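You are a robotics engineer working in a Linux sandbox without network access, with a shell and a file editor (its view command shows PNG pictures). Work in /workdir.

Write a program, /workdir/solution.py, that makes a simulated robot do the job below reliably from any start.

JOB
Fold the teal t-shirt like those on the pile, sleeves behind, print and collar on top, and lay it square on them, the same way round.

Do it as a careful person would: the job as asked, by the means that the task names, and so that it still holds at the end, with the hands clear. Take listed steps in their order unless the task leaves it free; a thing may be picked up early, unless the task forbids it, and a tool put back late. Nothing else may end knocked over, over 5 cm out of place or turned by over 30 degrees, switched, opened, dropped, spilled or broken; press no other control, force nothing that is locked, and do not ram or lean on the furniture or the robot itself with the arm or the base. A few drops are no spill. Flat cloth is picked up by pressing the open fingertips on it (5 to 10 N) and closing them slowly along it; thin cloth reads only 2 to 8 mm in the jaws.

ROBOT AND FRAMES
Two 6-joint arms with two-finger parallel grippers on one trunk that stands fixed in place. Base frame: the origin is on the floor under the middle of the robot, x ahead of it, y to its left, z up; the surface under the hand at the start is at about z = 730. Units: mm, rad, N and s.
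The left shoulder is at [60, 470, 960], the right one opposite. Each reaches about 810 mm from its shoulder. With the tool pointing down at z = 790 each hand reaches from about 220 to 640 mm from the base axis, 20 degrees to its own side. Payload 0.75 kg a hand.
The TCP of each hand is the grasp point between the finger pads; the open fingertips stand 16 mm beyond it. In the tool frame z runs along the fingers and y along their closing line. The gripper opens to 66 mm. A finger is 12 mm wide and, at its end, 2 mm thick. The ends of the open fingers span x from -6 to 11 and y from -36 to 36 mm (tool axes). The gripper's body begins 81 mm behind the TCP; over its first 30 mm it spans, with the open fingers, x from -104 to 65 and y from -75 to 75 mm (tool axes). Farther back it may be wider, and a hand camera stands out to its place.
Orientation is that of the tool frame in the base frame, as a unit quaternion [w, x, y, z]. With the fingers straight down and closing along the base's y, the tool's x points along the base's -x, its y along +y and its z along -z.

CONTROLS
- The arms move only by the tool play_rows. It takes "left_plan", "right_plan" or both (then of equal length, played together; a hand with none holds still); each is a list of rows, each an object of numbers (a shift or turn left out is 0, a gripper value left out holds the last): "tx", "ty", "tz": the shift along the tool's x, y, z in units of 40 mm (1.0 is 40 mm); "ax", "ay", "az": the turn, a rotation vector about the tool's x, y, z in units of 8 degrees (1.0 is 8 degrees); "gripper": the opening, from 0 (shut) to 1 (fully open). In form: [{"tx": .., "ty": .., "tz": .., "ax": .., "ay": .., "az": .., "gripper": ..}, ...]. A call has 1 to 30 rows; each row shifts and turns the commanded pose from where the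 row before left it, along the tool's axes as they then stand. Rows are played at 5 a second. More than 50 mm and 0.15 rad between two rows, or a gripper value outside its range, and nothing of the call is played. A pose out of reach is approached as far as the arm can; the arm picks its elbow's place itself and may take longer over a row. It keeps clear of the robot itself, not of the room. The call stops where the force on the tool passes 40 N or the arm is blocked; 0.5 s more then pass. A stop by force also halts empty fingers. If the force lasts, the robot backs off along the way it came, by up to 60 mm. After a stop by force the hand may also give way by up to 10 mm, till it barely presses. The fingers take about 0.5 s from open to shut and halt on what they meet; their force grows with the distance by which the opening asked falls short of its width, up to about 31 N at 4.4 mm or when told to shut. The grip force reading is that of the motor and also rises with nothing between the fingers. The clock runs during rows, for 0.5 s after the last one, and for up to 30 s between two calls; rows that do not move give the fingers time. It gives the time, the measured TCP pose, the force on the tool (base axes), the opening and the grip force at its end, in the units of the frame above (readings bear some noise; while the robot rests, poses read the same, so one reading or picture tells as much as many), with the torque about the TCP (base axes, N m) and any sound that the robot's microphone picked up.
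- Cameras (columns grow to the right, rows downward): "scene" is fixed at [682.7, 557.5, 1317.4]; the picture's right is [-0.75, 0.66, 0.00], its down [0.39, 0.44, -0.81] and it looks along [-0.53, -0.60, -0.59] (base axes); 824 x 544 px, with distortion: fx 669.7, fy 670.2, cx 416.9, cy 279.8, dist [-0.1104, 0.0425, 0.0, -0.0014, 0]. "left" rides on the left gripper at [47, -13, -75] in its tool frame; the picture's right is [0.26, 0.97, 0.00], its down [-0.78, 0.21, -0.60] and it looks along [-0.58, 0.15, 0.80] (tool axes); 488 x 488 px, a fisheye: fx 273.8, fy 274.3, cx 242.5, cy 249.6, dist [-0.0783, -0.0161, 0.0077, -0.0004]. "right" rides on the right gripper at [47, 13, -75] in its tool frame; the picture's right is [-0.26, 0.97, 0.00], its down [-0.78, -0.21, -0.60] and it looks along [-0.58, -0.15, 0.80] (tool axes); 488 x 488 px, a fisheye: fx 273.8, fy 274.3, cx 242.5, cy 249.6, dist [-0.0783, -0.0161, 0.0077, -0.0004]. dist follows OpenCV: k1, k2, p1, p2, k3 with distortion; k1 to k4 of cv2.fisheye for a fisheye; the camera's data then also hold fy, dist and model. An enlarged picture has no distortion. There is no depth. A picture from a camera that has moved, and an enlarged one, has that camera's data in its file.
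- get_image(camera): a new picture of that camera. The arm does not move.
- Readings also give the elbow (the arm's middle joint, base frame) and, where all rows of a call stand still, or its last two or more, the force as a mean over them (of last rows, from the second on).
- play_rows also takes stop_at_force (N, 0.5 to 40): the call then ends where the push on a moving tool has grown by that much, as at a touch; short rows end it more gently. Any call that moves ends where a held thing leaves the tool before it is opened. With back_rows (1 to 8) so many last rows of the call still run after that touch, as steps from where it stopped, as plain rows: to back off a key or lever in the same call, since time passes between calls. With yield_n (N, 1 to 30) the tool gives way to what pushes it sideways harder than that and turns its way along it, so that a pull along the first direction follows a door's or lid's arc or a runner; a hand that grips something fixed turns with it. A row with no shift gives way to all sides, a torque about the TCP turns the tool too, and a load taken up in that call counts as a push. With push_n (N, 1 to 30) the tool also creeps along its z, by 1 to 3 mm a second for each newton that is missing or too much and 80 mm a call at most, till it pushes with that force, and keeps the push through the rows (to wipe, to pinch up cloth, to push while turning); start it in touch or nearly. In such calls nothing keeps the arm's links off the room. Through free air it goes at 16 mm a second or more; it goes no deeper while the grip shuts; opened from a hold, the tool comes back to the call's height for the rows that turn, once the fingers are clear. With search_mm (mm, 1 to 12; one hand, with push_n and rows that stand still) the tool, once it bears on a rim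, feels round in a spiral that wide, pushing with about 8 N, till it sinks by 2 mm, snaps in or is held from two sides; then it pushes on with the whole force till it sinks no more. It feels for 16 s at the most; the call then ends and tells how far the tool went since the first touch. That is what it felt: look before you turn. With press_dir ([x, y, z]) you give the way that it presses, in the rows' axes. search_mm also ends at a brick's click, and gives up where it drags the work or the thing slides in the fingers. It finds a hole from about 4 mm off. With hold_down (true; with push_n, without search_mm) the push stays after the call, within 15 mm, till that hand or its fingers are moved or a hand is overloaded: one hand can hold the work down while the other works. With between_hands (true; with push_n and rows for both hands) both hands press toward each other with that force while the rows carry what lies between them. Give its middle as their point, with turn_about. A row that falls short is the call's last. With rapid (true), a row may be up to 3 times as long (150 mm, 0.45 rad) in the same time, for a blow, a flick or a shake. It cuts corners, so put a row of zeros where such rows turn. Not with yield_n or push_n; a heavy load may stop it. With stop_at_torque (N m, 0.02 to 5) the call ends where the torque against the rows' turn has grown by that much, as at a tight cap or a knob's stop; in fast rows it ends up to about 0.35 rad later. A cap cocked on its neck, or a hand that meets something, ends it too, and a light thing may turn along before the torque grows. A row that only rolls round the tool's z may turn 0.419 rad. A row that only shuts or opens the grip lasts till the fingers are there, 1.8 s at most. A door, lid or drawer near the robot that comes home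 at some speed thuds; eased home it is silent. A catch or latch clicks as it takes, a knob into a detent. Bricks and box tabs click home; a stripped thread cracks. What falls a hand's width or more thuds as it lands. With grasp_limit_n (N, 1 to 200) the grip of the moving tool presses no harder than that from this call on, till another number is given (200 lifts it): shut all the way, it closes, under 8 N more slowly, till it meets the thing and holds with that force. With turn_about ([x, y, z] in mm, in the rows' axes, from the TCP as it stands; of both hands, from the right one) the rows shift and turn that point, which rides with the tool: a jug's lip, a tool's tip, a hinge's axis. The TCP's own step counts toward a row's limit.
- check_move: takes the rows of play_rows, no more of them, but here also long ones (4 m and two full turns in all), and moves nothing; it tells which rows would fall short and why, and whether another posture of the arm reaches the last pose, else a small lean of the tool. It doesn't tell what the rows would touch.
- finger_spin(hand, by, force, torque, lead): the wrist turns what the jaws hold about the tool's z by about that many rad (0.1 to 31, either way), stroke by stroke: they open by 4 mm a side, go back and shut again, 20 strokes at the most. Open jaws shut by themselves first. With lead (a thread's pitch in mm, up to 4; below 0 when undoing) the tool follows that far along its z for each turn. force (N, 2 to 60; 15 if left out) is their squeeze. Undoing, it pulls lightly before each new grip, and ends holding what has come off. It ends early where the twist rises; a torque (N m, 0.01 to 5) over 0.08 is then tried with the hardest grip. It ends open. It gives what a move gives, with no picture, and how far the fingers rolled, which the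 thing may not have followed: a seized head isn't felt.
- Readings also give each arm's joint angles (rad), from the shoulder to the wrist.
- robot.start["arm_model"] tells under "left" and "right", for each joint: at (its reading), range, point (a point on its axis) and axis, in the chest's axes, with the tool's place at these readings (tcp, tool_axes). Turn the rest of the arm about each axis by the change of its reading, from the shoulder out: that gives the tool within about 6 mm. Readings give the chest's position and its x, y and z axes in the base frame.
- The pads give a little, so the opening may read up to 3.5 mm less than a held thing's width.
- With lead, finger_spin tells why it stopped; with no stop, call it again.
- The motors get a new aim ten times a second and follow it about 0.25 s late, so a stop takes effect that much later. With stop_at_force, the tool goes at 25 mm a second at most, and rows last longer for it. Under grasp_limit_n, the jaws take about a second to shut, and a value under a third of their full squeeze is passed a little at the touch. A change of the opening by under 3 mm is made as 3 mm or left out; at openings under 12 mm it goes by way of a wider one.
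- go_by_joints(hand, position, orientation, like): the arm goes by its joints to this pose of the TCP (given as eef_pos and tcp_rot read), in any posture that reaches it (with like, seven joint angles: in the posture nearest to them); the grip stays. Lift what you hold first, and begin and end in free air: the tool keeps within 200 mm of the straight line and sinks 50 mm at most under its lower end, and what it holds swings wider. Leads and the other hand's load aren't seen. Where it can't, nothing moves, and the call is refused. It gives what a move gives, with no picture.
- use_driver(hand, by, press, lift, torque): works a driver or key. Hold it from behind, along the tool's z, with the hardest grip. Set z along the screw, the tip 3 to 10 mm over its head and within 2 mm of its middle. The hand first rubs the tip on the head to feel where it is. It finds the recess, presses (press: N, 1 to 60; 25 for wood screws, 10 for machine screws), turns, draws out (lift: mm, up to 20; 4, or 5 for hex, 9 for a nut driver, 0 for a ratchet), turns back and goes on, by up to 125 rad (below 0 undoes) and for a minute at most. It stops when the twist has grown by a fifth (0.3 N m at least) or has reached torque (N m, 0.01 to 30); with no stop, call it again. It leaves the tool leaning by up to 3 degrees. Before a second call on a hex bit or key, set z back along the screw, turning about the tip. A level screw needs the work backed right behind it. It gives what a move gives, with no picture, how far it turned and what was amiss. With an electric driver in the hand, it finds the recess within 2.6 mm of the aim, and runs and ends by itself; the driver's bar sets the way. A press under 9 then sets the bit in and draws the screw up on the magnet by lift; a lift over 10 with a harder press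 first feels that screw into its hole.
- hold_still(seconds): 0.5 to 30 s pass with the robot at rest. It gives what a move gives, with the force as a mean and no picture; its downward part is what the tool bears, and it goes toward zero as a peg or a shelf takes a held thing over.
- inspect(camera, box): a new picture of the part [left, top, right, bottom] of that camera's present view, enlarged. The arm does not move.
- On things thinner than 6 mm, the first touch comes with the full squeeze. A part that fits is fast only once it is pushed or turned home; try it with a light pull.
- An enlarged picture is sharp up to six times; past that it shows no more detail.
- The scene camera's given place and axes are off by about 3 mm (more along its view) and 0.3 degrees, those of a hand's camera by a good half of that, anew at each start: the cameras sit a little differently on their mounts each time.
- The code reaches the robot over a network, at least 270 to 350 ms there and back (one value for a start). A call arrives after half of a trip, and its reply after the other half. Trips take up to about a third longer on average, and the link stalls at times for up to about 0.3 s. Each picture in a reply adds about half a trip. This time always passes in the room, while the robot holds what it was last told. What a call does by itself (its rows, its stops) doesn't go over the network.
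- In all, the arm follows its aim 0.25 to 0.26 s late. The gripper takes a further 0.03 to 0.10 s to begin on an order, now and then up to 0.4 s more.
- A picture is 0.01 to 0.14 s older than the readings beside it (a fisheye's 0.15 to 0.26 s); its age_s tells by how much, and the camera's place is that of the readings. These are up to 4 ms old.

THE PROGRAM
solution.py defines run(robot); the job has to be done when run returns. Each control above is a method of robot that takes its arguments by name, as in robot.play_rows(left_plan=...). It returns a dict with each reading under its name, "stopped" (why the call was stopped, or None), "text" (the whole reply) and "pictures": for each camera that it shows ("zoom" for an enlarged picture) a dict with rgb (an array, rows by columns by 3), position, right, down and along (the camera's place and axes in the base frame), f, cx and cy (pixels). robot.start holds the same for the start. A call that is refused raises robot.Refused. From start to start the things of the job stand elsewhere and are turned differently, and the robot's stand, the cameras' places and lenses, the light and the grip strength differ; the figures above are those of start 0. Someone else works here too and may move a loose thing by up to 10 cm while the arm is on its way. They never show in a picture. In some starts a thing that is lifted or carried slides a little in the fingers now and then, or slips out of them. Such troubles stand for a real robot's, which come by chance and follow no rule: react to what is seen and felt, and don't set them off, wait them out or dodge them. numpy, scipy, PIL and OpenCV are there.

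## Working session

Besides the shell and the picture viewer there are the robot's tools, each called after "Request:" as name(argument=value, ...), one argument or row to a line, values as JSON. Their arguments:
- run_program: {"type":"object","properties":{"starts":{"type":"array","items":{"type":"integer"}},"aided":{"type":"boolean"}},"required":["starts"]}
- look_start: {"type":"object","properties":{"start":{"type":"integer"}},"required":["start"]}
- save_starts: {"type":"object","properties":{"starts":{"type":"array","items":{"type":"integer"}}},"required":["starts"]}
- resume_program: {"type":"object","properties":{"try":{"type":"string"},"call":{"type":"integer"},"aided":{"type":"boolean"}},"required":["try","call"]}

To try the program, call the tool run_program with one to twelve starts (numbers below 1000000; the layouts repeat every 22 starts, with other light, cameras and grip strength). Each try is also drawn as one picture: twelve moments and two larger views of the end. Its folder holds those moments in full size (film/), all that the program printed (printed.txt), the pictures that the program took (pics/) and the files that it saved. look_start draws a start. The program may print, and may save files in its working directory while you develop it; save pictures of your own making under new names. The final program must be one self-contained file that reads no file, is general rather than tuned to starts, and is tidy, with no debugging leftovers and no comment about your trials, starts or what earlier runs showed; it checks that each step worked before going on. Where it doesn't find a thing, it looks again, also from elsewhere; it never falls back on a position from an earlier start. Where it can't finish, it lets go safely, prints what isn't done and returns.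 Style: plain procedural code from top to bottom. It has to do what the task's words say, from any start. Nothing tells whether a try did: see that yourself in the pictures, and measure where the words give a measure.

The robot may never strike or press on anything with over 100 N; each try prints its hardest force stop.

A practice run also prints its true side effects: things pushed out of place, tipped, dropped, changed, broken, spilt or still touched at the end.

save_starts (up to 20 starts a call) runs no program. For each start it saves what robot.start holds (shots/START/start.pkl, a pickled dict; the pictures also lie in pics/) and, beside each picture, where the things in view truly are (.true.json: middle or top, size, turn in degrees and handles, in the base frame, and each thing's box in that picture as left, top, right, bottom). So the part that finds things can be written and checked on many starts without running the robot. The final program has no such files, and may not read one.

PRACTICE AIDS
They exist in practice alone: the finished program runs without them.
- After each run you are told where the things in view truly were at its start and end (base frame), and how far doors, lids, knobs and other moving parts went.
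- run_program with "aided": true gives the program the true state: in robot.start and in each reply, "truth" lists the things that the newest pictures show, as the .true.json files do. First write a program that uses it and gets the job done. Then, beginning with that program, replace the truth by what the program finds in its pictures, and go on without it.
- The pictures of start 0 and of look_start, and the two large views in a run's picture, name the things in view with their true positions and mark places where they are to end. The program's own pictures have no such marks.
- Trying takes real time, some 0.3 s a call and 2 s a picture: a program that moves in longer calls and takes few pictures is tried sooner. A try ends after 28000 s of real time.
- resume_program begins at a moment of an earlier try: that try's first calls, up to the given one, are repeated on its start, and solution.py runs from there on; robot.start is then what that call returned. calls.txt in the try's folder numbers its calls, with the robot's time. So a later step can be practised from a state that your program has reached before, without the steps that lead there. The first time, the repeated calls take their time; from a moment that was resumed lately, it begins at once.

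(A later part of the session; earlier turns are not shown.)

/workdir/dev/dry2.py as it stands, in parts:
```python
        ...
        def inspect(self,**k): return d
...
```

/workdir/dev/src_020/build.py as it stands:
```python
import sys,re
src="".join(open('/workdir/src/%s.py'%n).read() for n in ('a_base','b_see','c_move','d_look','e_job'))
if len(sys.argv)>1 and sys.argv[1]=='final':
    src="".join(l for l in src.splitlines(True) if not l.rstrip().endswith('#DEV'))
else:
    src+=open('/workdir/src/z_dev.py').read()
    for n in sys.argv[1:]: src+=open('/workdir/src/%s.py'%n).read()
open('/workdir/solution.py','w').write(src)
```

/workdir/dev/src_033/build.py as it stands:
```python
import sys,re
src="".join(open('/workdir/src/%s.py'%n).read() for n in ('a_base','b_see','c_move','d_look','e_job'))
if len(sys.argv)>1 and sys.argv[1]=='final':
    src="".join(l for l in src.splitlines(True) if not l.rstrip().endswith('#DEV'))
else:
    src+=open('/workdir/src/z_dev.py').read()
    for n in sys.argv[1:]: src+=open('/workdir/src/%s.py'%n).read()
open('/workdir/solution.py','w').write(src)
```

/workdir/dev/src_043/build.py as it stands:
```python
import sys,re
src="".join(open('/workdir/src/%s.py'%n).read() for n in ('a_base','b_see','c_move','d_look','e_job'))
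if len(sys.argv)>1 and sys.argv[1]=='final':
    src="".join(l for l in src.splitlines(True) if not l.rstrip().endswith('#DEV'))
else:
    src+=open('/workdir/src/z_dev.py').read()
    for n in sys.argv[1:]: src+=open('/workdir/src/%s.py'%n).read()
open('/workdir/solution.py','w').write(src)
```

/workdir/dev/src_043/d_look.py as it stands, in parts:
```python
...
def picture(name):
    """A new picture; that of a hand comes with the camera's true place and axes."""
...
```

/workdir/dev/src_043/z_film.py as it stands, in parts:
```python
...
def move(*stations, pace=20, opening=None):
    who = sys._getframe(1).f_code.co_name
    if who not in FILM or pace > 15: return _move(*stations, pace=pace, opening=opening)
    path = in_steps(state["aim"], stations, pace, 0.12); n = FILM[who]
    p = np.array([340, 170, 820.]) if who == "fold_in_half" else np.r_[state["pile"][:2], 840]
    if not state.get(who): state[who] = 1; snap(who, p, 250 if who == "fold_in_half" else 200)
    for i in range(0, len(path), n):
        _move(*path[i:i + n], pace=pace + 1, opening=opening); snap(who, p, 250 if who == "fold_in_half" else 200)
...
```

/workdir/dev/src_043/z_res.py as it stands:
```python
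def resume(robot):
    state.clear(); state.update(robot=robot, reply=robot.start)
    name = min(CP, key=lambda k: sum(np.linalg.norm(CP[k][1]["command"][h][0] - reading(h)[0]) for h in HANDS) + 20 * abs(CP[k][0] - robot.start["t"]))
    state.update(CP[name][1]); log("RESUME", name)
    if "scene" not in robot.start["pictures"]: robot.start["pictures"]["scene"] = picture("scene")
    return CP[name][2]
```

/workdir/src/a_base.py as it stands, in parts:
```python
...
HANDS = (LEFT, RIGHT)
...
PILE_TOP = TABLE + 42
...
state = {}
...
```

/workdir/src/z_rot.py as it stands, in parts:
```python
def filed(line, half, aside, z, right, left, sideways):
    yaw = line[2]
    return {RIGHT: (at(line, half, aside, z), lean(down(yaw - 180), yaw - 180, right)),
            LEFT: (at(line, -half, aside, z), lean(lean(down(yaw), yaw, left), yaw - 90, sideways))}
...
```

```bash
cd /workdir/src; cat e_job.py
```

```text
# ---------------------------------------------------------------- folding

def abreast(line, half, ahead, height):
    """Both hands side by side across a line (a frame), their fingers closing along it."""
    return {hand: (at(line, ahead, SIDE[hand] * half, TABLE + height), down(line[2] - SIDE[hand] * 90)) for hand in HANDS}


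def grips_across(line, left, right):
    """Both hands on the table at these (a, b), their fingers closing along a line."""
    return {hand: level(hand, at(line, *spot), line[2] - SIDE[hand] * 90) for hand, spot in zip(HANDS, (left, right))}


def take_hem(shirt):
    """Picks the shirt up by its hem, first drawing that away from the robot if it lies too near."""
    for attempt in range(5):
        if attempt or state["slips"]:
            shirt = find_hem(shirt)
            tell("dragged")  #DEV
        before = scene_view()
        lack = 240 - min(at(shirt, HEM, b)[0] for b in (-143, 143))
        ahead = HEM + (105 if lack > 0 else 22)
        station = grips_across(shirt, (ahead, 143), (ahead, -143))
        hover(station, 36)
        if attempt > 2 or not changed(before):
            pinch(station, 36)
            if lack <= 0:
                return shirt
            way = (lack + 16) * heading(shirt[2])
            move(shifted(way / 3 + 2 * UP), shifted(way - 6 * UP), pace=10)
            let_go(24, 90 * UP)
            shirt = shirt + way
    raise Trouble("the hem stays too near the robot to be picked up")


def turn_over(shirt):
    """Hangs the shirt by its hem and lays it out again print up; returns about where it then lies."""
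    shirt = take_hem(shirt)
    half, length = half_span() + 2, COLLAR - HEM - 22
    hem, line = np.array([*at(shirt, HEM, 0)[:2], shirt[2]]), np.array([205., 92., -10.])
    hung = abreast(line, half, 5, length + 25)
    move(abreast(hem, half, 50, 60), abreast((hem + line) / 2, half, 90, 250), hung, pace=28)
    settle(hung)
    show("hung")  #DEV
    move(abreast(line, half, 55, length - 18), abreast(line, half, 410, 60), abreast(line, half, 455, 14), pace=18)
    show("laid")  #DEV
    let_go(26, 15 * heading(line[2]) + 30 * UP, 110 * UP)
    return np.array([*at(line, 150, 0)[:2], line[2] + 180])


def take_middle(laid):
    """Picks the shirt up near both side seams, half way between collar and hem.

    Wrinkles skew the print, so the line that the shirt was laid out along counts as well.
    """
    shirt = laid
    for attempt in range(3):
        shirt, views = find_front(shirt, TABLE + 5, PRINT + 0.5 * (SHOULDERS + FLANKS))
        shirt[2] += np.clip(0.6 * (laid[2] - shirt[2]), -3, 3)
        tell("flipped")  #DEV
        before, offsets = scene_view(), {}
        for hand in HANDS:
            reach = edge(views[hand], shirt, (FOLD - 10, -SIDE[hand] * 100), (0, -SIDE[hand]), 80)
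            offsets[hand] = 143 if reach is None else np.clip(100 + reach - 23, 110, 145)
        log("offsets", offsets)  #DEV
        station = grips_across(shirt - [0, 0, 180], (-FOLD, offsets[LEFT]), (-FOLD - 8, -offsets[RIGHT]))
        hover(station, 36)
        if not changed(before):
            break
    pinch(station, 36)


def fold_in_half(laid):
    """Hangs the shirt from its middle and lays it down doubled, print on top; returns about where it then lies."""
    take_middle(laid)
    checkpoint("half")  #DEV
    half, length = half_span() + 3, COLLAR - FOLD
    line = np.array([218., 172., 0.])
    lifted = {hand: (pose_of(hand)[0] + [-30, 0, 60], down(-SIDE[hand] * 90)) for hand in HANDS}
    hung = abreast(line, half, 0, length + 30)
    move(lifted, abreast(line, half, 60, 190), hung, pace=18)
    settle(hung)
    show("hung")  #DEV
    last = abreast(line, half, 282, 12)
    move(*[abreast(line, half, *point) for point in ((6, 188), (115, 176), (205, 135), (262, 58))], last, pace=15)
    settle(last)
    show("halved")  #DEV
    let_go(26, np.array([10, 0, 30]), np.array([10, 0, 110]))
    return np.array([*at(line, 165, 0)[:2], 180])


def find_doubled(near):
    """Finds the doubled shirt; returns its frame, the a of its fold and the points of the table that it covers."""
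    shirt, views = find_front(near, TABLE + 14, PRINT + 0.5 * SHOULDERS)
    reach = edge(views[RIGHT] + views[LEFT], shirt, (-70, CREASE), (-1, 0), 110)
    a, b = within(shirt, np.moveaxis(GRID, -1, 0))
    cloth = GRID[(views[RIGHT] > 0.5) & (np.abs(a) < 140) & (np.abs(b) < 275)][::5]
    tell("half"); log("fold", reach, "cloth to y", cloth[:, 1].min())  #DEV
    return shirt, FOLD if reach is None else -70 - reach, cloth


def in_file(line, half, aside, z, swung):
    """Both hands on a line along the shirt, the right one at the collar; swung goes from 0 to 1 as they change places.

    Their bodies have no room side by side, so they lean out of each other's way.
    """
    right, left, sideways = (np.interp(swung, [0, 0.5, 0.75, 1], leans)
                             for leans in ([30, 20, 12, 0], [0, 12, 16, 16], [0, 0, 20, 35]))
    yaw = line[2]
    return {RIGHT: (at(line, half, aside, z), lean(down(yaw - 180), yaw - 180, right)),
            LEFT: (at(line, -half, aside, z), lean(lean(down(yaw), yaw, left), yaw - 90, sideways))}


def take_side(shirt):
    """Picks the doubled shirt up along the line of one side fold.

    Returns the frames that the middle between the hands has there and is to have on the pile.
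    """
    for attempt in range(3):
        pile = state["pile"] = find_pile(state["pile"])
        before = scene_view()
        shirt, fold, _ = find_doubled(shirt)
        middle = np.clip(fold + 15, -125, -95) + 80
        start = np.array([*at(shirt, middle, CREASE)[:2], shirt[2]])
        station = in_file(start, 80, 0, TABLE + 7, 0)
        apart = {hand: (tip + [0, SIDE[hand] * 120, 170], down(shirt[2] - (180 if hand == RIGHT else 310)))
                 for hand, (tip, axes) in station.items()}
        travel(apart, 54)
        move({hand: (tip + 90 * UP, axes) for hand, (tip, axes) in station.items()}, pace=30)
        if attempt == 2 or not changed(before):
            break
        move(apart, pace=30)
    pinch(station, 54, 12)
    return start, np.array([*at(pile, middle - (fold + COLLAR) / 2, 0)[:2], pile[2] + 357])


def swing_round(start, end):
    """Hangs the doubled shirt from that line and swings it round over the pile; returns half the hands' span."""
    half = half_span() + 1
    top = PILE_TOP + 375
    move(*[in_file(start, half, -aside, TABLE + height, 0) for aside, height in ((30, 60), (40, 200), (20, 380))], pace=18, opening=0)
    show("hung")  #DEV
    move(*[in_file(start + (end - start) * share, half, 60 * share, top, share) for share in np.linspace(0, 1, 9)[1:]])
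    settle(in_file(end, half, 60, top, 1))
    show("turned"); tell("turned")  #DEV
    return half


# The way of the left and the right hand over the pile, each as (b, height).
TO_AND_FRO = [((150, 317), (150, 317)), ((110, 237), (110, 237)), ((70, 219), (70, 213)), ((-107, 213), (-107, 207)),
              ((-112, 186), (-112, 186)), ((-101, 167), (-101, 167)), ((26, 64), (26, 62)), ((73, 30), (73, 22))]


def fold_onto_pile(shirt):
    """Hangs the doubled shirt and lays it on the pile to and fro, so that both sides come to lie under its front.

    The first stroke is long and low: trailing over the pile, the lower side and its sleeve are drawn straight.
    """
    start, end = take_side(shirt)
    half = swing_round(start, end)
    checkpoint("lay", end, half)  #DEV
    stations = [{hand: in_file(end, half, aside, PILE_TOP + height, 1)[hand] for hand, (aside, height) in zip(HANDS, points)}
                for points in TO_AND_FRO]
    laid = stations[-1]
    move(*stations, pace=16)
    settle(laid)
    show("laid"); tell("laid")  #DEV
    out = heading(end[2] + 90)
    let_go(28, 18 * out + 25 * UP, 30 * out + 130 * UP)
    move({**shifted(np.array([0, 200, 40]), [LEFT]), **shifted(np.array([0, -100, 40]), [RIGHT])}, pace=40)


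# ---------------------------------------------------------------- sliding the pile
# A push is (its heading in the pile's frame, its length, its slant from that heading, the turn that it gives).
# The fingers widen upward: with the tips tilted inward only they touch the pile, and what lies on it is spared.


def slid(pile, push, share=1.):
    """The pile after a share of a push, or of each of many."""
    face, length, slant, spin = np.transpose(push)
    way = np.radians(pile[2] + face + slant + spin * share / 2)
    return pile + share * np.stack([length * np.cos(way), length * np.sin(way), spin], -1)


def against(pile, face, offset, height, choices):
    """The right hand's pose low at a side of the pile, for the first (tilt, gap) that the arm can take, or None."""
    frame = pile + [0, 0, face]
    for tilt, gap in choices:
        tip = at(frame, -PILE_HALF[face % 180] - gap, offset, TABLE + height)
        axes = lean(down(pile[2] if face == 180 else frame[2]), frame[2], tilt)
        if overreach(RIGHT, tip, axes) <= -3 and wrist_free(RIGHT, tip, axes) and crowding(RIGHT, tip, axes) <= 0:
            return tip, axes
    return None


def stroke(pile, push, loaded):
    """The poses for a push with both open fingertips, the first of them clear of the pile, or None."""
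    face, length, slant, spin = push
    offset = -PILE_HALF[face % 180] * np.tan(np.radians(slant)) - 110 ** 2 * np.radians(spin) / length
    if abs(offset) > PILE_HALF[(face + 90) % 180] - 42:
        return None
    clear = [(tilt, max(29, 33 - 1.2 * tilt)) for tilt in range(26, -20, -3)] if loaded else [(-19, 35 if pile[1] > -355 else 29)]
    touching = [(tilt, max(2, 11 - 0.45 * tilt)) for tilt in (range(26, -5, -3) if loaded else [-19])]
    height = 2 if loaded else 6
    poses = [against(pile, face, offset, height, clear)]
    for share in np.linspace(0, 1, 5):
        if poses[-1] is not None:
            poses.append(against(slid(pile, push, share), face, offset, height, touching))
    return None if poses[-1] is None else poses


def pushes(face, lengths, slants, curves):
    return np.array([(face, length, slant, curve * length / 200) for length in lengths for slant in slants for curve in curves])


FETCHES = {face: pushes(face, range(10, 300, 10), range(-most, most + 1, 6), range(-48, 49, 8)) for face, most in ((90, 24), (180, 12))}
RETURNS = [pushes(face, range(10, 300, 10), (-6, 0, 6), range(-48, 49, 8)) for face in (-90, 0, 180)]
DETOURS = [push for face in (-90, 0) for push in pushes(face, range(60, 181, 30), [0], (-40, -20, 0, 20, 40, 60))]


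def trimmed(poses):
    """Raises the poses that the arm reaches by bending: its friction holds the hand low then, and high as it stretches."""
    spans = [np.linalg.norm((tip - 216 * axes[:, 2] - SHOULDER[RIGHT])[:2]) for tip, axes in poses]
    rises = np.interp(-np.diff(spans, prepend=spans[0]), [2, 10], [0, 7])
    return [(tip + rise * UP, axes) for (tip, axes), rise in zip(poses, rises)]


def shove(poses, pace):
    """Comes down beside the pile, pushes and goes up again; tells whether the pile was still there to be pushed."""
    before, (tip, axes) = scene_view(), poses[0]
    travel({RIGHT: (tip + 150 * UP, axes)})
    if changed(before):
        return False
    move({RIGHT: (tip + 25 * UP, axes)}, pace=30)
    move({RIGHT: poses[0]}, {RIGHT: poses[1]}, pace=10)
    show("down")  #DEV
    move(*[{RIGHT: pose} for pose in poses[2:]], pace=pace)
    show("pushed")  #DEV
    move(shifted((poses[-1][0] - pose_of(RIGHT)[0]) * [1, 1, 0], [RIGHT]))
    show("pushed")  #DEV
    back = poses[-2][0] - poses[-1][0]
    back *= 12 / np.linalg.norm(back)
    move(shifted(back + 5 * UP, [RIGHT]), shifted(2 * back + 160 * UP, [RIGHT]), pace=25)
    return True


def strain(pile):
    """By how much the pile lies beyond where both hands can lay the shirt on it."""
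    def distance(hand, a, b):
        return np.linalg.norm((at(pile, a, b) - SHOULDER[hand])[:2])
    return max(distance(LEFT, -100, -100) - 765, distance(LEFT, -100, 82) - 670,
               distance(RIGHT, 65, 82) - 670, 260 - at(pile, -100, 82)[0])


def push_nearer(pile, cloth, ahead):
    """The next push toward where both hands reach the pile, at about this x and clear of the cloth, or None."""
    def goal_from(frame):
        return within(frame - [0, 0, (frame[2] + 6) / 2], (ahead, -170))

    def cost(push):
        frame = slid(pile, push)
        effort = 0.2 * push[1] + 0.6 * abs(push[2]) + 0.3 * abs(push[3])
        if push[0] == 180:
            return effort + abs(np.dot(goal_from(frame), (1, 0.1))) + abs(frame[2] + 6)
        a, b = within(frame, cloth.T)
        nearness = 125 - b[np.abs(a) < 135].min(initial=999)
        return effort + 5 * max(strain(frame) + 4, 0) + 3 * max(nearness, 0) + 0.5 * abs(frame[0] - ahead) + 1.5 * abs(frame[2] + 5)

    faces = (180, 90) if np.dot(goal_from(pile), (1, 0.5)) < 0 and pile[0] > 425 else (90,)
    return next((push for face in faces for push in sorted(FETCHES[face], key=cost) if stroke(pile, push, False)), None)


def fetch_pile(cloth):
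    """Finds the pile and pushes it within reach of both hands."""
    pile = state["pile"] = find_pile(np.array([420., -320., 0.]), radius=260, swing=60)
    ahead = np.clip(pile[0] - 60, 385, 410)
    for _ in range(6):
        push = None if strain(pile) < 10 and pile[0] < 430 else push_nearer(pile, cloth, ahead)
        if push is None:
            break
        log("push", push, slid(pile, push), round(strain(slid(pile, push))))  #DEV
        if shove(stroke(pile, push, False), 10):
            state.setdefault("home", pile)
            pile = slid(pile, push)
        pile = state["pile"] = find_pile(pile)
    if strain(pile) > 20:
        raise Trouble("the pile does not come within reach of both hands")


def miss(pile, home):
    return np.linalg.norm((pile - home) * [1, 1, 1.8], axis=-1)


def way_back(pile, home, count):
    """The cost and the first push of the best way home in at most so many pushes."""
    best = (np.interp(miss(pile, home), [10, 28, 1000], [30, 84, 7000]), None)
    direct = [many[np.argmin(miss(slid(pile, many), home) + 0.15 * np.abs(many[:, 2:]).sum(1))] for many in RETURNS]
    for push in direct + (DETOURS if count > 1 else []):
        end = slid(pile, push)
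        poses = count > 0 and miss(end, home) < miss(pile, home) - 8 and stroke(pile, push, True)
        if poses:
            tilts = [np.degrees(-axes[2, 0]) * (-1 if push[0] == 180 else 1) for tip, axes in poses]
            upright = 2 * max((12 if push[0] == 0 else 19) - min(tilts[1:]), 0) + 2 * max(4 - tilts[0], 0)
            cramped = 2 * max(275 - poses[0][0][0], 0)
            cost = 20 + upright + cramped + way_back(end, home, count - 1)[0]
            if cost < best[0]:
                best = (cost, push)
    return best


def return_pile():
    """Pushes the pile back to its place, but not against the robot's plate.

    The pushes are brisk, since the shirt creeps for as long as the pile slides.
    It follows the pile by the print on top, and looks again part way through a long push.
    """
    pile, top, home = state["pile"], state["top"], state["home"]
    aim = home + [max(6, 205 - min(at(home, -PILE_HALF[0], b)[0] for b in (-95, 95))), -4, 0]
    a, b = within(top, pile)
    for _ in range(8):
        log("return", pile, aim, miss(pile, aim))  #DEV
        push = way_back(pile, aim, 3)[1] if miss(pile, aim) > 20 else None
        if push is None:
            break
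        if push[1] > 170:
            push = push * [1, 0.6, 1, 0.6]
        log("stroke", push, miss(slid(pile, push), aim), [round(np.degrees(np.arcsin(-p[1][2, 0]))) for p in stroke(pile, push, True)])  #DEV
        seen = find_pile(slid(top, push) if shove(trimmed(stroke(pile, push, True)), 42) else top, SHIRT_PRINT)
        pile = state["pile"] = np.array([*at(seen, a, b)[:2], pile[2] + seen[2] - top[2]])
        top = seen
    if np.linalg.norm((pile - home)[:2]) > 48 or abs(pile[2] - home[2]) > 27:
        raise Trouble("no push takes it any nearer")


# ---------------------------------------------------------------- the job

REST = {hand: (np.array([330., SIDE[hand] * 330., TABLE + 270]), down(-SIDE[hand] * 45)) for hand in HANDS}


def pat_down():
    """Presses the folds flat, then looks where the shirt lies on the pile."""
    pile = state["pile"]
    spots = [(-72, 66), (0, 66), (66, 66), (66, -66), (0, -66), (-72, -66), (-72, 0)]
    above, low = ([{RIGHT: (at(pile, a, b, PILE_TOP + height), down(pile[2] + 90))} for a, b in spots] for height in (75, 5))
    travel(above[0], 40)
    for over, on in zip(above, low):
        move(over, pace=30)
        move(on, pace=12)
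        show("pat")  #DEV
        move(over)
    move(shifted(60 * UP, [RIGHT]), pace=30)
    top = state["top"] = find_pile(pile, SHIRT_PRINT)
    log("packet", within(pile, top), top[2] - pile[2]); survey(pile, "laid")  #DEV
    if np.abs(within(pile, top)).max() > 25 or abs(top[2] - pile[2]) > 12:
        print("Not done: the shirt does not lie square on the pile.")


def fold_and_stack():
    start = state["robot"].start["pictures"]
    near = search(sum(top_view(camera, TABLE + 3) for camera in start.values()), FLAT_SHIRT, np.array([550., 100., 0.]), 600, 60)
    shirt, cameras, errors = find_flat_shirt(near)
    correct_hands(cameras, errors)
    tell("flat")  #DEV
    laid = persist(turn_over, shirt)
    shirt, _, cloth = find_doubled(persist(fold_in_half, laid))
    travel({LEFT: REST[LEFT]})
    fetch_pile(cloth)
    checkpoint("side", shirt)  #DEV
    persist(fold_onto_pile, shirt)
    travel({LEFT: REST[LEFT]})
    pat_down()
    checkpoint("return")  #DEV
    if "home" in state:
        return_pile()
    survey(state["pile"], "home")  #DEV
    travel(REST)


def set_down():
    """Lowers whatever the hands still hold, lets go of it and lifts them clear."""
    state.pop("trail", None)
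    state["aim"].update({hand: pose_of(hand) for hand in HANDS})
    shut = [hand for hand in HANDS if state["reply"][hand + "_gripper_width"] < 15]
    try:
        if shut:
            move(shifted(min(0, PILE_TOP + 60 - min(pose_of(hand)[0][2] for hand in shut)) * UP, shut))
        let_go(40, max(0, TABLE + 220 - min(pose_of(hand)[0][2] for hand in HANDS)) * UP)
    except (Trouble, state["robot"].Refused):
        state["robot"].play_rows(left_plan=[{"gripper": 1}], right_plan=[{"gripper": 1}])


def run(robot):
    state.clear()
    state.update(robot=robot, reply=robot.start, slips=0, error={hand: (np.zeros(3), np.eye(3)) for hand in HANDS})
    state.update(command={hand: reading(hand) for hand in HANDS}, aim={hand: pose_of(hand) for hand in HANDS})
    try:
        fold_and_stack()
    except (Trouble, robot.Refused) as trouble:
        log("TROUBLE", trouble)  #DEV
        set_down()
        print("Not done:", "the pile is not back in its place" if "top" in state else "the shirt is not folded and stacked", "-", trouble)
    finish()  #DEV
```

Request:
resume_program(
  try="049_start284",
  call=112,
  aided=true,
)

```text
start 284: the program ran to its end; ended at 274 s after 29 calls; force stops 0; side effects: tee pile was pushed out of place; tee is still touched; picture: runs/050_start284/film.png
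truly, at the start (base frame, mm): teal t-shirt middle [438.0, 57.0, 732.0], its own corners (two of the hem, then the upper outer ends) [[207.0, -111.0, 732.0], [206.0, 222.0, 732.0], [552.0, 310.0, 733.0], [553.0, -194.0, 733.0]], the middle of its top edge [641.0, 58.0, 732.0], 100% lying open; folded teal t-shirt middle [347.0, -303.0, 761.0], turned -74.0 degrees; folded teal t-shirt middle [360.0, -302.0, 740.0], turned -77.0 degrees
truly, at the end (base frame, mm): teal t-shirt middle [353.0, -161.0, 786.0], its own corners (two of the hem, then the upper outer ends) [[463.0, -104.0, 773.0], [397.0, -163.0, 778.0], [381.0, -103.0, 773.0], [400.0, -203.0, 781.0]], the middle of its top edge [466.0, -165.0, 777.0], 24% lying open; folded teal t-shirt middle [367.0, -163.0, 761.0], turned -93.0 degrees; folded teal t-shirt middle [374.0, -184.0, 740.0], turned -93.0 degrees
truly, parts that move: second sink counter drawer slides from 0 (shut) to 475 (open) mm: 0 at the start, 0 to 0 on the way, 0 at the end
```

Request:
resume_program(
  try="049_start276",
  call=112,
  aided=true,
)

```text
start 276: the program ran to its end; ended at 282 s after 29 calls; force stops 0; side effects: tee pile was pushed out of place; tee is still touched; picture: runs/051_start276/film.png
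truly, at the start (base frame, mm): teal t-shirt middle [456.0, 154.0, 732.0], its own corners (two of the hem, then the upper outer ends) [[250.0, -44.0, 732.0], [203.0, 286.0, 732.0], [534.0, 420.0, 733.0], [605.0, -80.0, 733.0]], the middle of its top edge [657.0, 182.0, 732.0], 100% lying open; folded teal t-shirt middle [384.0, -312.0, 761.0], turned -115.0 degrees; folded teal t-shirt middle [389.0, -318.0, 740.0], turned -118.0 degrees
truly, at the end (base frame, mm): teal t-shirt middle [369.0, -165.0, 785.0], its own corners (two of the hem, then the upper outer ends) [[471.0, -139.0, 773.0], [422.0, -195.0, 776.0], [384.0, -124.0, 773.0], [413.0, -213.0, 781.0]], the middle of its top edge [488.0, -166.0, 774.0], 28% lying open; folded teal t-shirt middle [390.0, -167.0, 761.0], turned -93.0 degrees; folded teal t-shirt middle [401.0, -191.0, 740.0], turned -95.0 degrees
truly, parts that move: second sink counter drawer slides from 0 (shut) to 475 (open) mm: 0 at the start, 0 to 0 on the way, 0 at the end
```

```bash
cd /workdir; grep -h "^V\| V " runs/050_start284/log.txt runs/051_start276/log.txt; ls runs/050_start284; cat dev/ml.py; python3 - <<'E'
import cv2,glob,numpy as np
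rows=[]
for r in ("050_start284","051_start276"):
    ims=[]
    for f in sorted(glob.glob(f"/workdir/runs/{r}/lay_*.png")):
        im=cv2.imread(f)[20:350,10:340].copy(); cv2.putText(im,f.split("lay_")[1][:-4],(5,15),0,0.5,(0,0,255),1); ims.append(im)
    rows.append(np.hstack(ims))
cv2.imwrite("/workdir/pics/r.png",np.vstack(rows))
E
```

```text
V new [-110, 82, 110, 52, -106, -72, 81, -98, 45, -1, 12, 50, 96, 0, -100, 79, 13, 68, 72, 27, 1, -2, -1]
V old [-112, 77, 113, 55, -84, -81, 94, -95, 49, 4, 25, 54, 104, 3, -97, 79, 14, 70, 73, 27, 1, -2, -1]
V out [-110, 84, 112, 55, -104, -86, 90, -89, 29, -7, 0, 49, 97, 1, -100, 80, 12, 69, 73, 27, 1, -2, -1]
V slack [-107, 78, 108, 56, -96, -76, 92, -96, 42, -8, 26, 52, 100, 4, -93, 79, 13, 64, 73, 28, 1, -2, -1]
V newslack [-106, 83, 112, 56, -102, -75, 95, -88, 30, 2, 11, 61, 99, 3, -96, 79, 13, 69, 74, 28, 1, -2, -1]
V new [-114, 90, 106, 68, -128, -86, 82, -96, 47, -20, 0, 44, 100, 3, -99, 78, 13, 60, 68, 28, 6, 1, -1]
V old [-112, 89, 120, 56, -115, -71, 99, -88, 55, -12, 18, 51, 108, 12, -96, 77, 17, 60, 68, 29, 6, 1, -1]
V out [-111, 94, 106, 70, -128, -109, 77, -91, 26, -29, -32, 31, 99, 5, -98, 80, 13, 61, 69, 27, 6, 1, -1]
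V slack [-105, 90, 115, 56, -112, -87, 92, -89, 51, -24, 15, 44, 103, 11, -90, 78, 18, 54, 70, 26, 6, 1, -1]
V newslack [-108, 91, 118, 52, -125, -92, 78, -94, 33, -26, -8, 43, 98, 6, -93, 79, 16, 58, 69, 26, 6, 1, -1]
calls.txt
film
film.png
lay_00_new.png
lay_01_old.png
lay_02_out.png
lay_03_slack.png
lay_04_newslack.png
log.txt
pics
printed.txt
solution.py
import glob,cv2,numpy as np,sys
ds=sorted(glob.glob('/workdir/runs/%s_*'%sys.argv[1])); cols=[]
for d in ds:
    fs=sorted(glob.glob(d+'/lay_*.png'),key=lambda f:(f.split('_')[-1],f)); col=[]
    for f in fs:
        im=cv2.resize(cv2.imread(f)[80:260,20:260],(132,99),interpolation=cv2.INTER_AREA); cv2.putText(im,f.split('lay_')[1][:-4],(2,10),0,0.35,(0,0,255),1); col.append(im)
    cv2.putText(col[0],d[-3:],(100,10),0,0.4,(255,0,0),1); cols.append(np.vstack(col))
h=max(c.shape[0] for c in cols); cv2.imwrite('/workdir/pics/m.png',np.hstack([np.pad(c,((0,h-c.shape[0]),(0,0),(0,0))) for c in cols]))
```

View /workdir/pics/r.png

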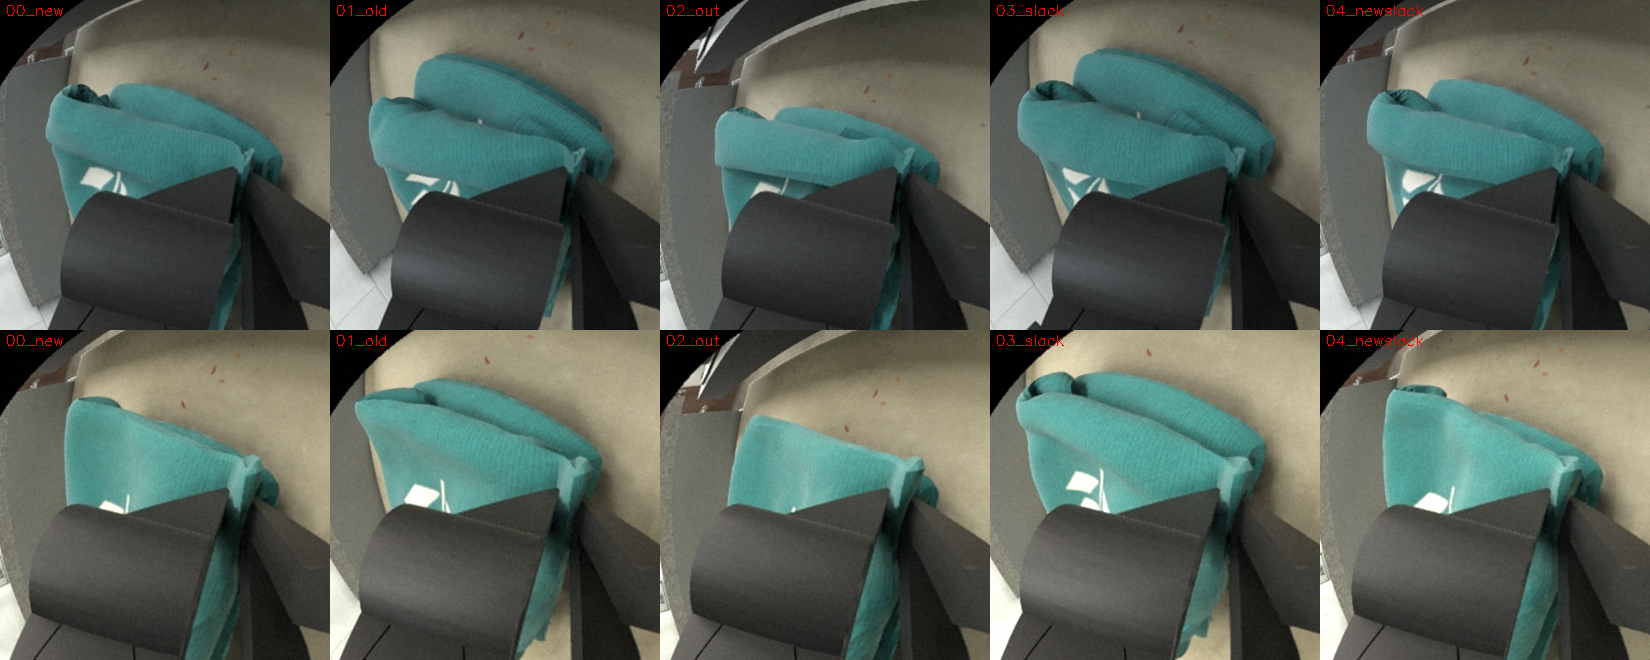

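```bash
cd /workdir; ls runs/049_start284 | head -40; ls runs/049_start284/pics | tail -40; sed -n 85,115p runs/049_start284/calls.txt | cut -c1-200; cat src/z_dev.py
```

```text
calls.txt
cp_half.pkl
cp_multi.pkl
cp_side.pkl
film
film.png
lay_00_rise.png
lay_01_lowL.png
lay_02_low.png
lay_03_lower.png
lay_04_base.png
lay_05_slope.png
lay_06_lower.png
lay_07_slope.png
lay_08_rise.png
lay_09_lowL.png
lay_10_base.png
lay_11_low.png
log.txt
pics
printed.txt
solution.py
149_scene.json
149_scene.png
150_left.json
150_left.png
156_scene.json
156_scene.png
157_left.json
157_left.png
163_scene.json
163_scene.png
164_left.json
164_left.png
170_scene.json
170_scene.png
171_left.json
171_left.png
177_scene.json
177_scene.png
178_left.json
178_left.png
184_scene.json
184_scene.png
185_left.json
185_left.png
191_scene.json
191_scene.png
192_left.json
192_left.png
197_scene.json
197_scene.png
198_left.json
198_left.png
203_scene.json
203_scene.png
204_left.json
204_left.png
209_scene.json
209_scene.png
210_left.json
210_left.png
85 147.6 s play_rows
86 148.6 s play_rows
87 148.9 s get_image
88 149.4 s get_image
89 149.9 s get_image
90 152.5 s play_rows
91 153.5 s play_rows
92 153.8 s get_image
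93 154.3 s get_image
94 154.7 s get_image
95 158.7 s play_rows
96 161.2 s play_rows
97 161.5 s get_image
98 163.1 s play_rows
99 164.5 s play_rows
100 165.5 s play_rows
101 166.5 s play_rows
102 167.6 s play_rows
103 168.6 s play_rows
104 169.6 s play_rows
105 170.5 s play_rows
106 172.1 s play_rows
107 173.7 s play_rows
108 176.3 s play_rows
109 181.8 s play_rows
110 188.7 s play_rows
111 190.1 s play_rows
112 191.2 s play_rows
113 198.1 s play_rows
114 202.8 s play_rows
115 203.2 s get_image

import time
np.set_printoptions(precision=1, suppress=True, linewidth=250, legacy="1.25")
T0 = time.time()
def log(*a):
    with open("log.txt", "a") as f: f.write(" ".join(str(np.round(x, 1)) if isinstance(x, (float, tuple)) else str(x) for x in a) + "\n")
def show(tag):
    r = state["reply"]; t = "%s t=%.0f/%.0f %s" % (tag, r["t"], time.time() - T0, (r["stopped"] or "")[:45])
    for s in HANDS:
        t += " | %s %s e%s F%s w%s g%.0f" % (s[0], pose_of(s)[0].round().astype(int), (reading(s)[0] - state["command"][s][0]).round().astype(int), np.round(r[s + "_ft_force"]).astype(int), r[s + "_gripper_width"], r[s + "_grip_force"])
    log(t)
def pile_truth():
    t = {a["centre"][2]: a for c in ("scene", "right") for a in state["truth"].get(c, []) if a["name"].startswith("folded")}
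    return [np.r_[t[k]["centre"][:2], t[k]["yaw"] + 90] for k in sorted(t)[::-1]]
def tell(tag):
    picture("scene")
    t = [a for c in ("scene", "right", "left") for a in state["truth"].get(c, []) if a["name"] == "teal t-shirt"]
    if t: t = t[0]; log("T", tag, "top", t["top_z"], "corners", np.array(t["corners"], int)[:, :2].tolist(), "own", np.array(t["own_corners"], int).tolist(), "neck", t["neck"], "open", t["lies_open"])
def zoom(p, r=200):
    c = state["robot"].start["pictures"]["scene"]; d = np.r_[p[:2], 780] - c["position"]; z = d @ c["along"]
    u, v, k = c["f"] * (d @ c["right"]) / z + c["cx"], c["f"] * (d @ c["down"]) / z + c["cy"], c["f"] * r / z
    box = [max(0, u - k), max(0, v - 0.7 * k), min(823, u + k), min(543, v + 0.7 * k)]
    if box[2] - box[0] > 30 and box[3] - box[1] > 30: return state["robot"].inspect(camera="scene", box=[int(x) for x in box])
def finish():
    picture("right"); tell("end"); log("endpile", pile_truth()); show("end")

def survey(p, tag):
    M = np.array([[-0.26, 0.97, 0], [-0.78, -0.21, -0.6], [-0.58, -0.15, 0.8]]); M = Rotation.from_matrix(M).as_matrix()
    R = np.array([-heading(p[2]), heading(p[2] + 90), -UP]).T @ M
    eye = np.r_[p[:2], 1100] + 25 * heading(p[2]); st = {RIGHT: (eye - R @ [47, 13, -91], R)}
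    travel(st); jaws(66, [RIGHT])
    state["robot"].inspect(camera="right", box=[102, 100, 382, 360]); picture("right"); tell(tag)
    log("S", tag, "pile", pile_truth()); zoom(p, 170)

def guard(f):
    def g(*a):
        try: return f(*a)
        except Exception as e: log("DEVERR", f.__name__, repr(e))
    return g
survey, tell, finish = map(guard, (survey, tell, finish))

import pickle
def checkpoint(tag, *args):
    keep = {k: v for k, v in state.items() if k not in ("robot", "reply", "truth")}
    pickle.dump((state["reply"]["t"], keep, args), open("cp_%s.pkl" % tag, "wb")); log("CP", tag, state["reply"]["t"])
```

```bash
cd /workdir; ls runs/049_start284/pics | grep png | tr '\n' ' '; echo; ls runs/049_start284/film; grep -v "^V" runs/049_start284/log.txt | cut -c1-260 | tail -32 | head -24; cat src/c_move.py
```

```text
000_left.png 000_right.png 000_scene.png 003_left.png 005_right.png 006_scene.png 007_scene.png 009_scene.png 025_left.png 027_right.png 028_scene.png 029_scene.png 031_scene.png 052_left.png 053_right.png 054_scene.png 055_scene.png 057_scene.png 080_left.png 081_right.png 082_scene.png 087_right.png 088_scene.png 089_scene.png 091_scene.png 100_right.png 101_scene.png 104_right.png 105_scene.png 106_scene.png 109_left.png 110_right.png 111_scene.png 114_scene.png 135_scene.png 136_left.png 142_scene.png 143_left.png 149_scene.png 150_left.png 156_scene.png 157_left.png 163_scene.png 164_left.png 170_scene.png 171_left.png 177_scene.png 178_left.png 184_scene.png 185_left.png 191_scene.png 192_left.png 197_scene.png 198_left.png 203_scene.png 204_left.png 209_scene.png 210_left.png 
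00_0s.png
01_23s.png
02_45s.png
03_85s.png
04_127s.png
05_149s.png
06_198s.png
07_254s.png
08_288s.png
09_321s.png
10_356s.png
11_395s.png
fold 37.0 cloth to y -42.0
  print right [ 345.5 -301.6   16.9] 0.8 1.0
  print scene [ 344.1 -296.2   15.5] 0.5 1.0
pile [ 345.3 -300.7   16.7] [array([ 347., -303.,   16.]), array([ 360., -302.,   13.])]
push [ 90.  140.  -18.  -22.4] [ 375.6 -164.    -5.7] -13
down t=134/1148  | l [329 330 997] e[-1  0 -3] F[ 7 -4  0] w66.0 g0 | r [ 317 -427  738] e[1 2 3] F[-7 -7  5] w66.0 g0
pushed t=139/1159  | l [329 330 998] e[-1  0 -2] F[ 5 -3  0] w66.0 g0 | r [ 301 -272  740] e[1 0 4] F[ -7 -10   3] w66.0 g0
pushed t=140/1161  | l [329 330 998] e[-1  0 -2] F[ 5 -2  0] w66.0 g0 | r [ 301 -271  740] e[2 0 4] F[ -8 -10   5] w65.9 g0
  print right [ 365.9 -161.7   -1.6] 0.8 1.0
  print scene [ 364.3 -157.    -2.1] 0.9 1.0
pile [ 365.5 -160.6   -1.7] [array([ 367., -163.,   -3.]), array([ 374., -184.,   -3.])]
CP side 144.9
  print right [ 365.9 -161.8   -1.6] 0.8 1.0
  print scene [ 364.3 -156.9   -2.1] 0.9 1.0
pile [ 365.5 -160.7   -1.7] [array([ 367., -163.,   -3.]), array([ 374., -184.,   -3.])]
  print left [407.5 169.1 183.3] 0.8 1.0
  print right [408.7 160.3 183. ] 0.8 1.0
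  print scene [409.7 168.5 182.2] 0.8 1.0
front [407.9 165.3 182.2]
fold 36.0 cloth to y -114.0
changed [0, 1048]
   press {'r': (array([ 1., -0.,  4.]), 4.2), 'l': (array([-0.,  0.,  1.]), 4.0)}
   press {'r': (array([1., 1., 2.]), 5.1), 'l': (array([-0.,  0., -1.]), 5.2)}
   press {'r': (array([1., 1., 1.]), 5.2), 'l': (array([ 1., -1., -2.]), 8.2)}

# ---------------------------------------------------------------- moving
# A pose is (fingertip position, tool axes); a station gives a pose for one hand or both.

def reading(hand):
    """The TCP as the motors read it."""
    w, x, y, z = state["reply"][hand + "_tcp_rot"]
    return np.array(state["reply"][hand + "_eef_pos"], float), Rotation.from_quat([x, y, z, w]).as_matrix()


def pose_of(hand):
    """Where the fingertips truly are."""
    (position, axes), (offset, twist) = reading(hand), state["error"][hand]
    return position + offset * [1, 1, 0] + 16 * (twist @ axes)[:, 2], twist @ axes


def as_read(hand, tip, axes):
    offset, twist = state["error"][hand]
    return tip - 16 * axes[:, 2] - offset * [1, 1, 0], twist.T @ axes


def overreach(hand, tip, axes):
    """By how much the wrist would lie beyond the arm's reach."""
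    position, axes = as_read(hand, tip, axes)
    x, y, height = position - 200 * axes[:, 2] - SHOULDER[hand]
    radius = np.hypot(x, y)
    if height < 60 and radius > 300:
        return max(np.hypot(radius, height) - 592, np.hypot(radius - 298.5, height - 67) - 300)
    return np.hypot(radius, height) - 592


HAND_CORNERS = np.array([(x, y, z) for xs, half, zs in (((-25, 25), 45, [-50]), ((-30, 30), 75, (-91, -121)),
                                                        ((65,), 25, (-86, -106)), ((-104,), 28, (-110, -150)))
                         for x in xs for y in (-half, half) for z in zs])


def crowding(hand, tip, axes):
    """By how much the hand would come too near the plate that the arms stand on."""
    position, read_axes = as_read(hand, tip, axes)
    corners = np.vstack([tip + HAND_CORNERS @ axes.T, position + (HAND_CORNERS + 16 * UP) @ read_axes.T])
    return np.minimum(186 - corners[:, 0], 838 - corners[:, 2]).max()


def bearing(hand, point):
    return np.degrees(np.arctan2(*(point - SHOULDER[hand])[1::-1]))


def wrist_free(hand, tip, axes):
    """Whether the hand's roll keeps off its end stop, and the fingers well under the forearm's line, where the wrist whirls."""
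    position, axes = as_read(hand, tip, axes)
    wrist = position - 200 * axes[:, 2]
    span = np.linalg.norm(wrist - SHOULDER[hand])
    pitch = np.arcsin((wrist - SHOULDER[hand])[2] / span) - np.arccos(min(span / 606, 1))
    outward = heading(bearing(hand, wrist))
    x, y, z = (outward * np.cos(pitch) + UP * np.sin(pitch)) @ axes
    return abs(np.arctan2(y, -x)) < 3 and z < 0.95 and (outward * np.sin(pitch) - UP * np.cos(pitch)) @ axes[:, 2] > 0.14


def eased(hand, tip, axes):
    """Leans a hand just as far as it takes to keep off the plate and to reach."""
    for deg in range(41):
        upright = lean(axes, 180, deg)
        if crowding(hand, tip, upright) <= 0:
            break
    steepest = np.cos(np.radians(min(90, 45 + 0.6 * (tip[2] - TABLE))))
    for deg in range(91):
        axes = lean(upright, bearing(hand, tip), deg)
        if overreach(hand, tip, axes) <= 0 or (deg > 45 and -axes[2, 2] < steepest):
            break
    if overreach(hand, tip, axes) > 5: log("UNREACH", hand, tip, round(overreach(hand, tip, axes)))  #DEV
    return axes


def level(hand, tip, yaw, tilt=0):
    """The pose nearest to the given yaw and tilt in which both fingertips can press on a point."""
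    for swing, deg in sorted(((s, d) for s in range(-30, 31, 5) for d in range(-40, 41, 2)),
                             key=lambda v: 2.5 * abs(v[0]) + abs(v[1] - tilt)):
        axes = lean(down(yaw + swing), yaw + swing, deg)
        if max(overreach(hand, tip - 12 * UP, axes), crowding(hand, tip - 12 * UP, axes)) <= 3:
            if swing or deg != tilt: log("level", hand, tip, swing, deg)  #DEV
            return tip, axes
    raise Trouble("the %s hand cannot reach its place on the shirt" % hand)


def in_steps(start, stations, mm, rad):
    """Cuts the way through some stations into steps of at most this length and turn."""
    path = []
    for goal in stations:
        legs = {hand: (goal[hand][0] - start[hand][0], turn_between(start[hand][1], goal[hand][1])) for hand in goal}
        count = int(max(max(np.linalg.norm(way) / mm, np.linalg.norm(spin) / rad) for way, spin in legs.values())) + 1
        for share in np.arange(1, count + 1) / count:
            path.append({hand: (start[hand][0] + way * share, start[hand][1] @ turn(spin * share))
                         for hand, (way, spin) in legs.items()})
        start = goal
    return path


def row(before, after, opening):
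    shift = before[1].T @ (after[0] - before[0]) / 40
    spin = np.degrees(turn_between(before[1], after[1])) / 8
    values = dict(zip(("tx", "ty", "tz", "ax", "ay", "az"), map(float, [*shift, *spin])))
    return values if opening is None else dict(values, gripper=opening / 66)


def nearer(pose, other, mm, rad):
    """A pose brought toward another by at most this length and turn."""
    way, spin = other[0] - pose[0], turn_between(pose[1], other[1])
    return (pose[0] + way * mm / max(np.linalg.norm(way), mm, 1e-6),
            pose[1] @ turn(spin * rad / max(np.linalg.norm(spin), rad, 1e-6)))


def play(path, opening=None, mm=48):
    """Plays a path of TCP poses; after a row that fell short or a stop it takes the path up again.

    While the shirt is carried, it notes the way and checks that both hands still hold.
    """
    command, setbacks = state["command"], 0
    while path:
        hands, path = list(path[0]), in_steps(command, path, mm, 0.14)
        steps = list(zip([command] + path, path[:30]))
        reply = state["reply"] = state["robot"].play_rows(
            **{hand + "_plan": [row(a[hand], b[hand], opening) for a, b in steps] for hand in hands})
        short = re.findall(r"(left|right) hand out of reach.*?row (\d+).*?by ([\d.]+) mm and ([\d.]+) rad", reply["text"])
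        done = int(short[0][1]) if short else len(steps)
        command.update(path[done - 1])
        for hand, _, length, angle in short:
            command[hand] = nearer(command[hand], reading(hand), float(length), float(angle))
        if reply["stopped"] and not short:
            command.update({hand: reading(hand) for hand in hands})
            done = int(np.argmin([sum(np.linalg.norm(b[hand][0] - command[hand][0]) for hand in hands) for _, b in steps])) + 1
        if "trail" in state:
            state["trail"] += path[:done]
            if not all(holds(hand) for hand in HANDS):
                show("SLIP")  #DEV
                raise Slip("the shirt keeps slipping out of the fingers")
        if short or reply["stopped"]:
            show("SHORT " + " ".join(l for l in reply["text"].splitlines() if "out of reach" in l).replace("out of reach, approached as far as the arm can", "") if short else "STOP " + reply["stopped"])  #DEV
            setbacks += 1
            if setbacks > (5 if short else 2):
                state["aim"].update({hand: pose_of(hand) for hand in hands})
                raise Trouble("an arm is held up on its way")
        path = path[done:]


def move(*stations, pace=20, opening=None):
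    """Goes through the stations in straight lines, at pace mm a row."""
    path = in_steps(state["aim"], stations, pace, 0.12)
    play([{hand: as_read(hand, tip, eased(hand, tip, axes)) for hand, (tip, axes) in step.items()} for step in path],
         opening, min(48, 2 * pace))
    state["aim"].update(stations[-1])


def travel(station, opening=66):
    """Goes through free air, turning each wrist the way that keeps it off its end stop."""
    halfway = {}
    for hand, goal in station.items():
        ends = (state["aim"][hand], goal)
        rolls = [wrap(np.degrees(np.arctan2(-axes[0, 1], axes[1, 1])) - bearing(hand, tip)) for tip, axes in ends]
        tip = (ends[0][0] + ends[1][0]) / 2
        halfway[hand] = (np.array([*tip[:2], max(ends[0][0][2], ends[1][0][2])]), down(bearing(hand, tip) + np.mean(rolls)))
    move(halfway, station, pace=45, opening=opening)


def shifted(shift, hands=HANDS):
    return {hand: (state["aim"][hand][0] + shift, state["aim"][hand][1]) for hand in hands}


def settle(station):
    """Makes up for what the soft joints fell short of a station, but does not stretch what the hands hold."""
    lag = {hand: tip - pose_of(hand)[0] for hand, (tip, axes) in station.items()}
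    if len(station) == 2:
        span = station[LEFT][0] - station[RIGHT][0]
        stretch = max((lag[LEFT] - lag[RIGHT]) @ span / (2 * span @ span), 0) * span
        lag = {hand: lag[hand] - SIDE[hand] * stretch for hand in HANDS}
    move({hand: (state["aim"][hand][0] + lag[hand], axes) for hand, (tip, axes) in station.items()})


def jaws(opening, hands=HANDS):
    play([{hand: state["command"][hand] for hand in hands}], opening)


def holds(hand):
    return state["reply"][hand + "_gripper_width"] > 1


def press(station, force):
    """Lowers the open fingertips till they bear on the cloth; higher up, a force is more likely the joints' friction."""
    for _ in range(8):
        miss = {hand: tip - pose_of(hand)[0] for hand, (tip, axes) in station.items()}
        log("   press", {h[0]: (-m.round(), state["reply"][h + "_ft_force"][2]) for h, m in miss.items()})  #DEV
        station = {hand: pose for hand, pose in station.items()
                   if state["reply"][hand + "_ft_force"][2] < force + (9 if miss[hand][2] < -11 else 0)}
        if not station:
            return
        move({hand: shifted(miss[hand] * [0.6, 0.6, 0] - 3.5 * UP)[hand] for hand in station})


def pinch(station, opening, least=9):
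    """Picks the cloth up at a station; a hand that comes up empty tries again and presses harder.

    Pressed on the table the fingers may stick short of shut, so the hands ease off slowly before they lift.
    """
    for force in (least, least + 3, least + 6):
        move({hand: (tip + 22 * UP, axes) for hand, (tip, axes) in station.items()}, pace=30, opening=opening)
        move({hand: (tip + (tip - pose_of(hand)[0]) * [1, 1, 0] - 3 * UP, axes) for hand, (tip, axes) in station.items()}, pace=10)
        press(station, force)
        jaws(opening / 2, station)
        jaws(0, station)
        move(shifted(24 * UP, station), pace=3)
        show("shut")  #DEV
        station = {hand: pose for hand, pose in station.items() if not holds(hand)}
        if not station:
            state["trail"] = []
            return
        move(shifted(15 * UP, station))
    raise Trouble("the fingers do not catch the cloth")


def hover(station, opening):
    travel({hand: (tip + 90 * UP, axes) for hand, (tip, axes) in station.items()}, opening)


def let_go(opening, *shifts):
    state.pop("trail", None)
    jaws(opening)
    move(*[shifted(shift) for shift in shifts], pace=16)


def persist(step, shirt):
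    """Does a step that carries the shirt; after a slip it lays the shirt back the way it came and begins anew."""
    while True:
        try:
            return step(shirt)
        except Slip:
            state["slips"] += 1
            play([station for station in reversed(state.pop("trail")) if station[LEFT][0][2] > TABLE + 24])
            state["aim"].update({hand: pose_of(hand) for hand in HANDS})
            let_go(30, 100 * UP)
            if state["slips"] > 3:
                raise


def half_span():
    return np.linalg.norm((pose_of(LEFT)[0] - pose_of(RIGHT)[0])[:2]) / 2
```

```bash
cd /workdir/src; cat z_film.py; cat > z_rot2.py <<'E'
RISE = [(150, 317, 317), (110, 220, 226), (70, 186, 198), (-80, 182, 194), (-116, 204, 210), (-116, 184, 186), (-103, 165, 167), (26, 64, 62), (73, 30, 22)]
OLD = np.array([0, 16, 35.])
def way_of(end, half, way, leans):
    return [{hand: filed(end, half, b, PILE_TOP + h, *(OLD + (leans - OLD) * min(k / 2, 1)))[hand] for hand, h in zip(HANDS, (hl, hr))} for k, (b, hl, hr) in enumerate(way)]
def snap(k):
    c = state["robot"].start["pictures"]["scene"]; d = np.r_[state["pile"][:2], 900] - c["position"]; z = d @ c["along"]
    u, v, r = c["f"] * (d @ c["right"]) / z + c["cx"], c["f"] * (d @ c["down"]) / z + c["cy"], c["f"] * 250 / z
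    box = [max(0, u - r), max(0, v - r), min(823, u + r), min(543, v + r)]
    z = state["robot"].inspect(camera="scene", box=[int(x) for x in box])["pictures"]["zoom"]["rgb"]
    cv2.imwrite("f_%02d_s.png" % k, z[..., ::-1]); cv2.imwrite("f_%02d_l.png" % k, picture("left")["rgb"][..., ::-1]); cv2.imwrite("f_%02d_r.png" % k, picture("right")["rgb"][..., ::-1])
def run(robot):
    end, half = resume(robot); state.pop("trail", None); snap(0)
    for k, st in enumerate(way_of(end, half, RISE, np.array([15, 0, 45]))):
        move(st, pace=16); snap(k + 1)
E
python3 build.py z_cp z_res z_rot z_rot2; cp z_rot2.py z_film2.py
```

```text
import sys
FILM = {"fold_in_half": 3, "fold_onto_pile": 3}
_move = move
def snap(tag, p, r):
    c = state["robot"].start["pictures"]["scene"]; d = p - c["position"]; z = d @ c["along"]
    u, v, k = c["f"] * (d @ c["right"]) / z + c["cx"], c["f"] * (d @ c["down"]) / z + c["cy"], c["f"] * r / z
    box = [max(0, u - k), max(0, v - 0.8 * k), min(823, u + k), min(543, v + 0.8 * k)]
    rep = state["robot"].inspect(camera="scene", box=[int(x) for x in box])
    t = [a for a in rep.get("truth", []) if a["name"] == "teal t-shirt"]
    log("F", tag, [pose_of(h)[0].round().astype(int).tolist() for h in HANDS], *([np.array(t[0]["own_corners"], int).tolist(), t[0]["neck"]] if t else []))
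def move(*stations, pace=20, opening=None):
    who = sys._getframe(1).f_code.co_name
    if who not in FILM or pace > 15: return _move(*stations, pace=pace, opening=opening)
    path = in_steps(state["aim"], stations, pace, 0.12); n = FILM[who]
    p = np.array([340, 170, 820.]) if who == "fold_in_half" else np.r_[state["pile"][:2], 840]
    if not state.get(who): state[who] = 1; snap(who, p, 250 if who == "fold_in_half" else 200)
    for i in range(0, len(path), n):
        _move(*path[i:i + n], pace=pace + 1, opening=opening); snap(who, p, 250 if who == "fold_in_half" else 200)
def return_pile(): pass
```

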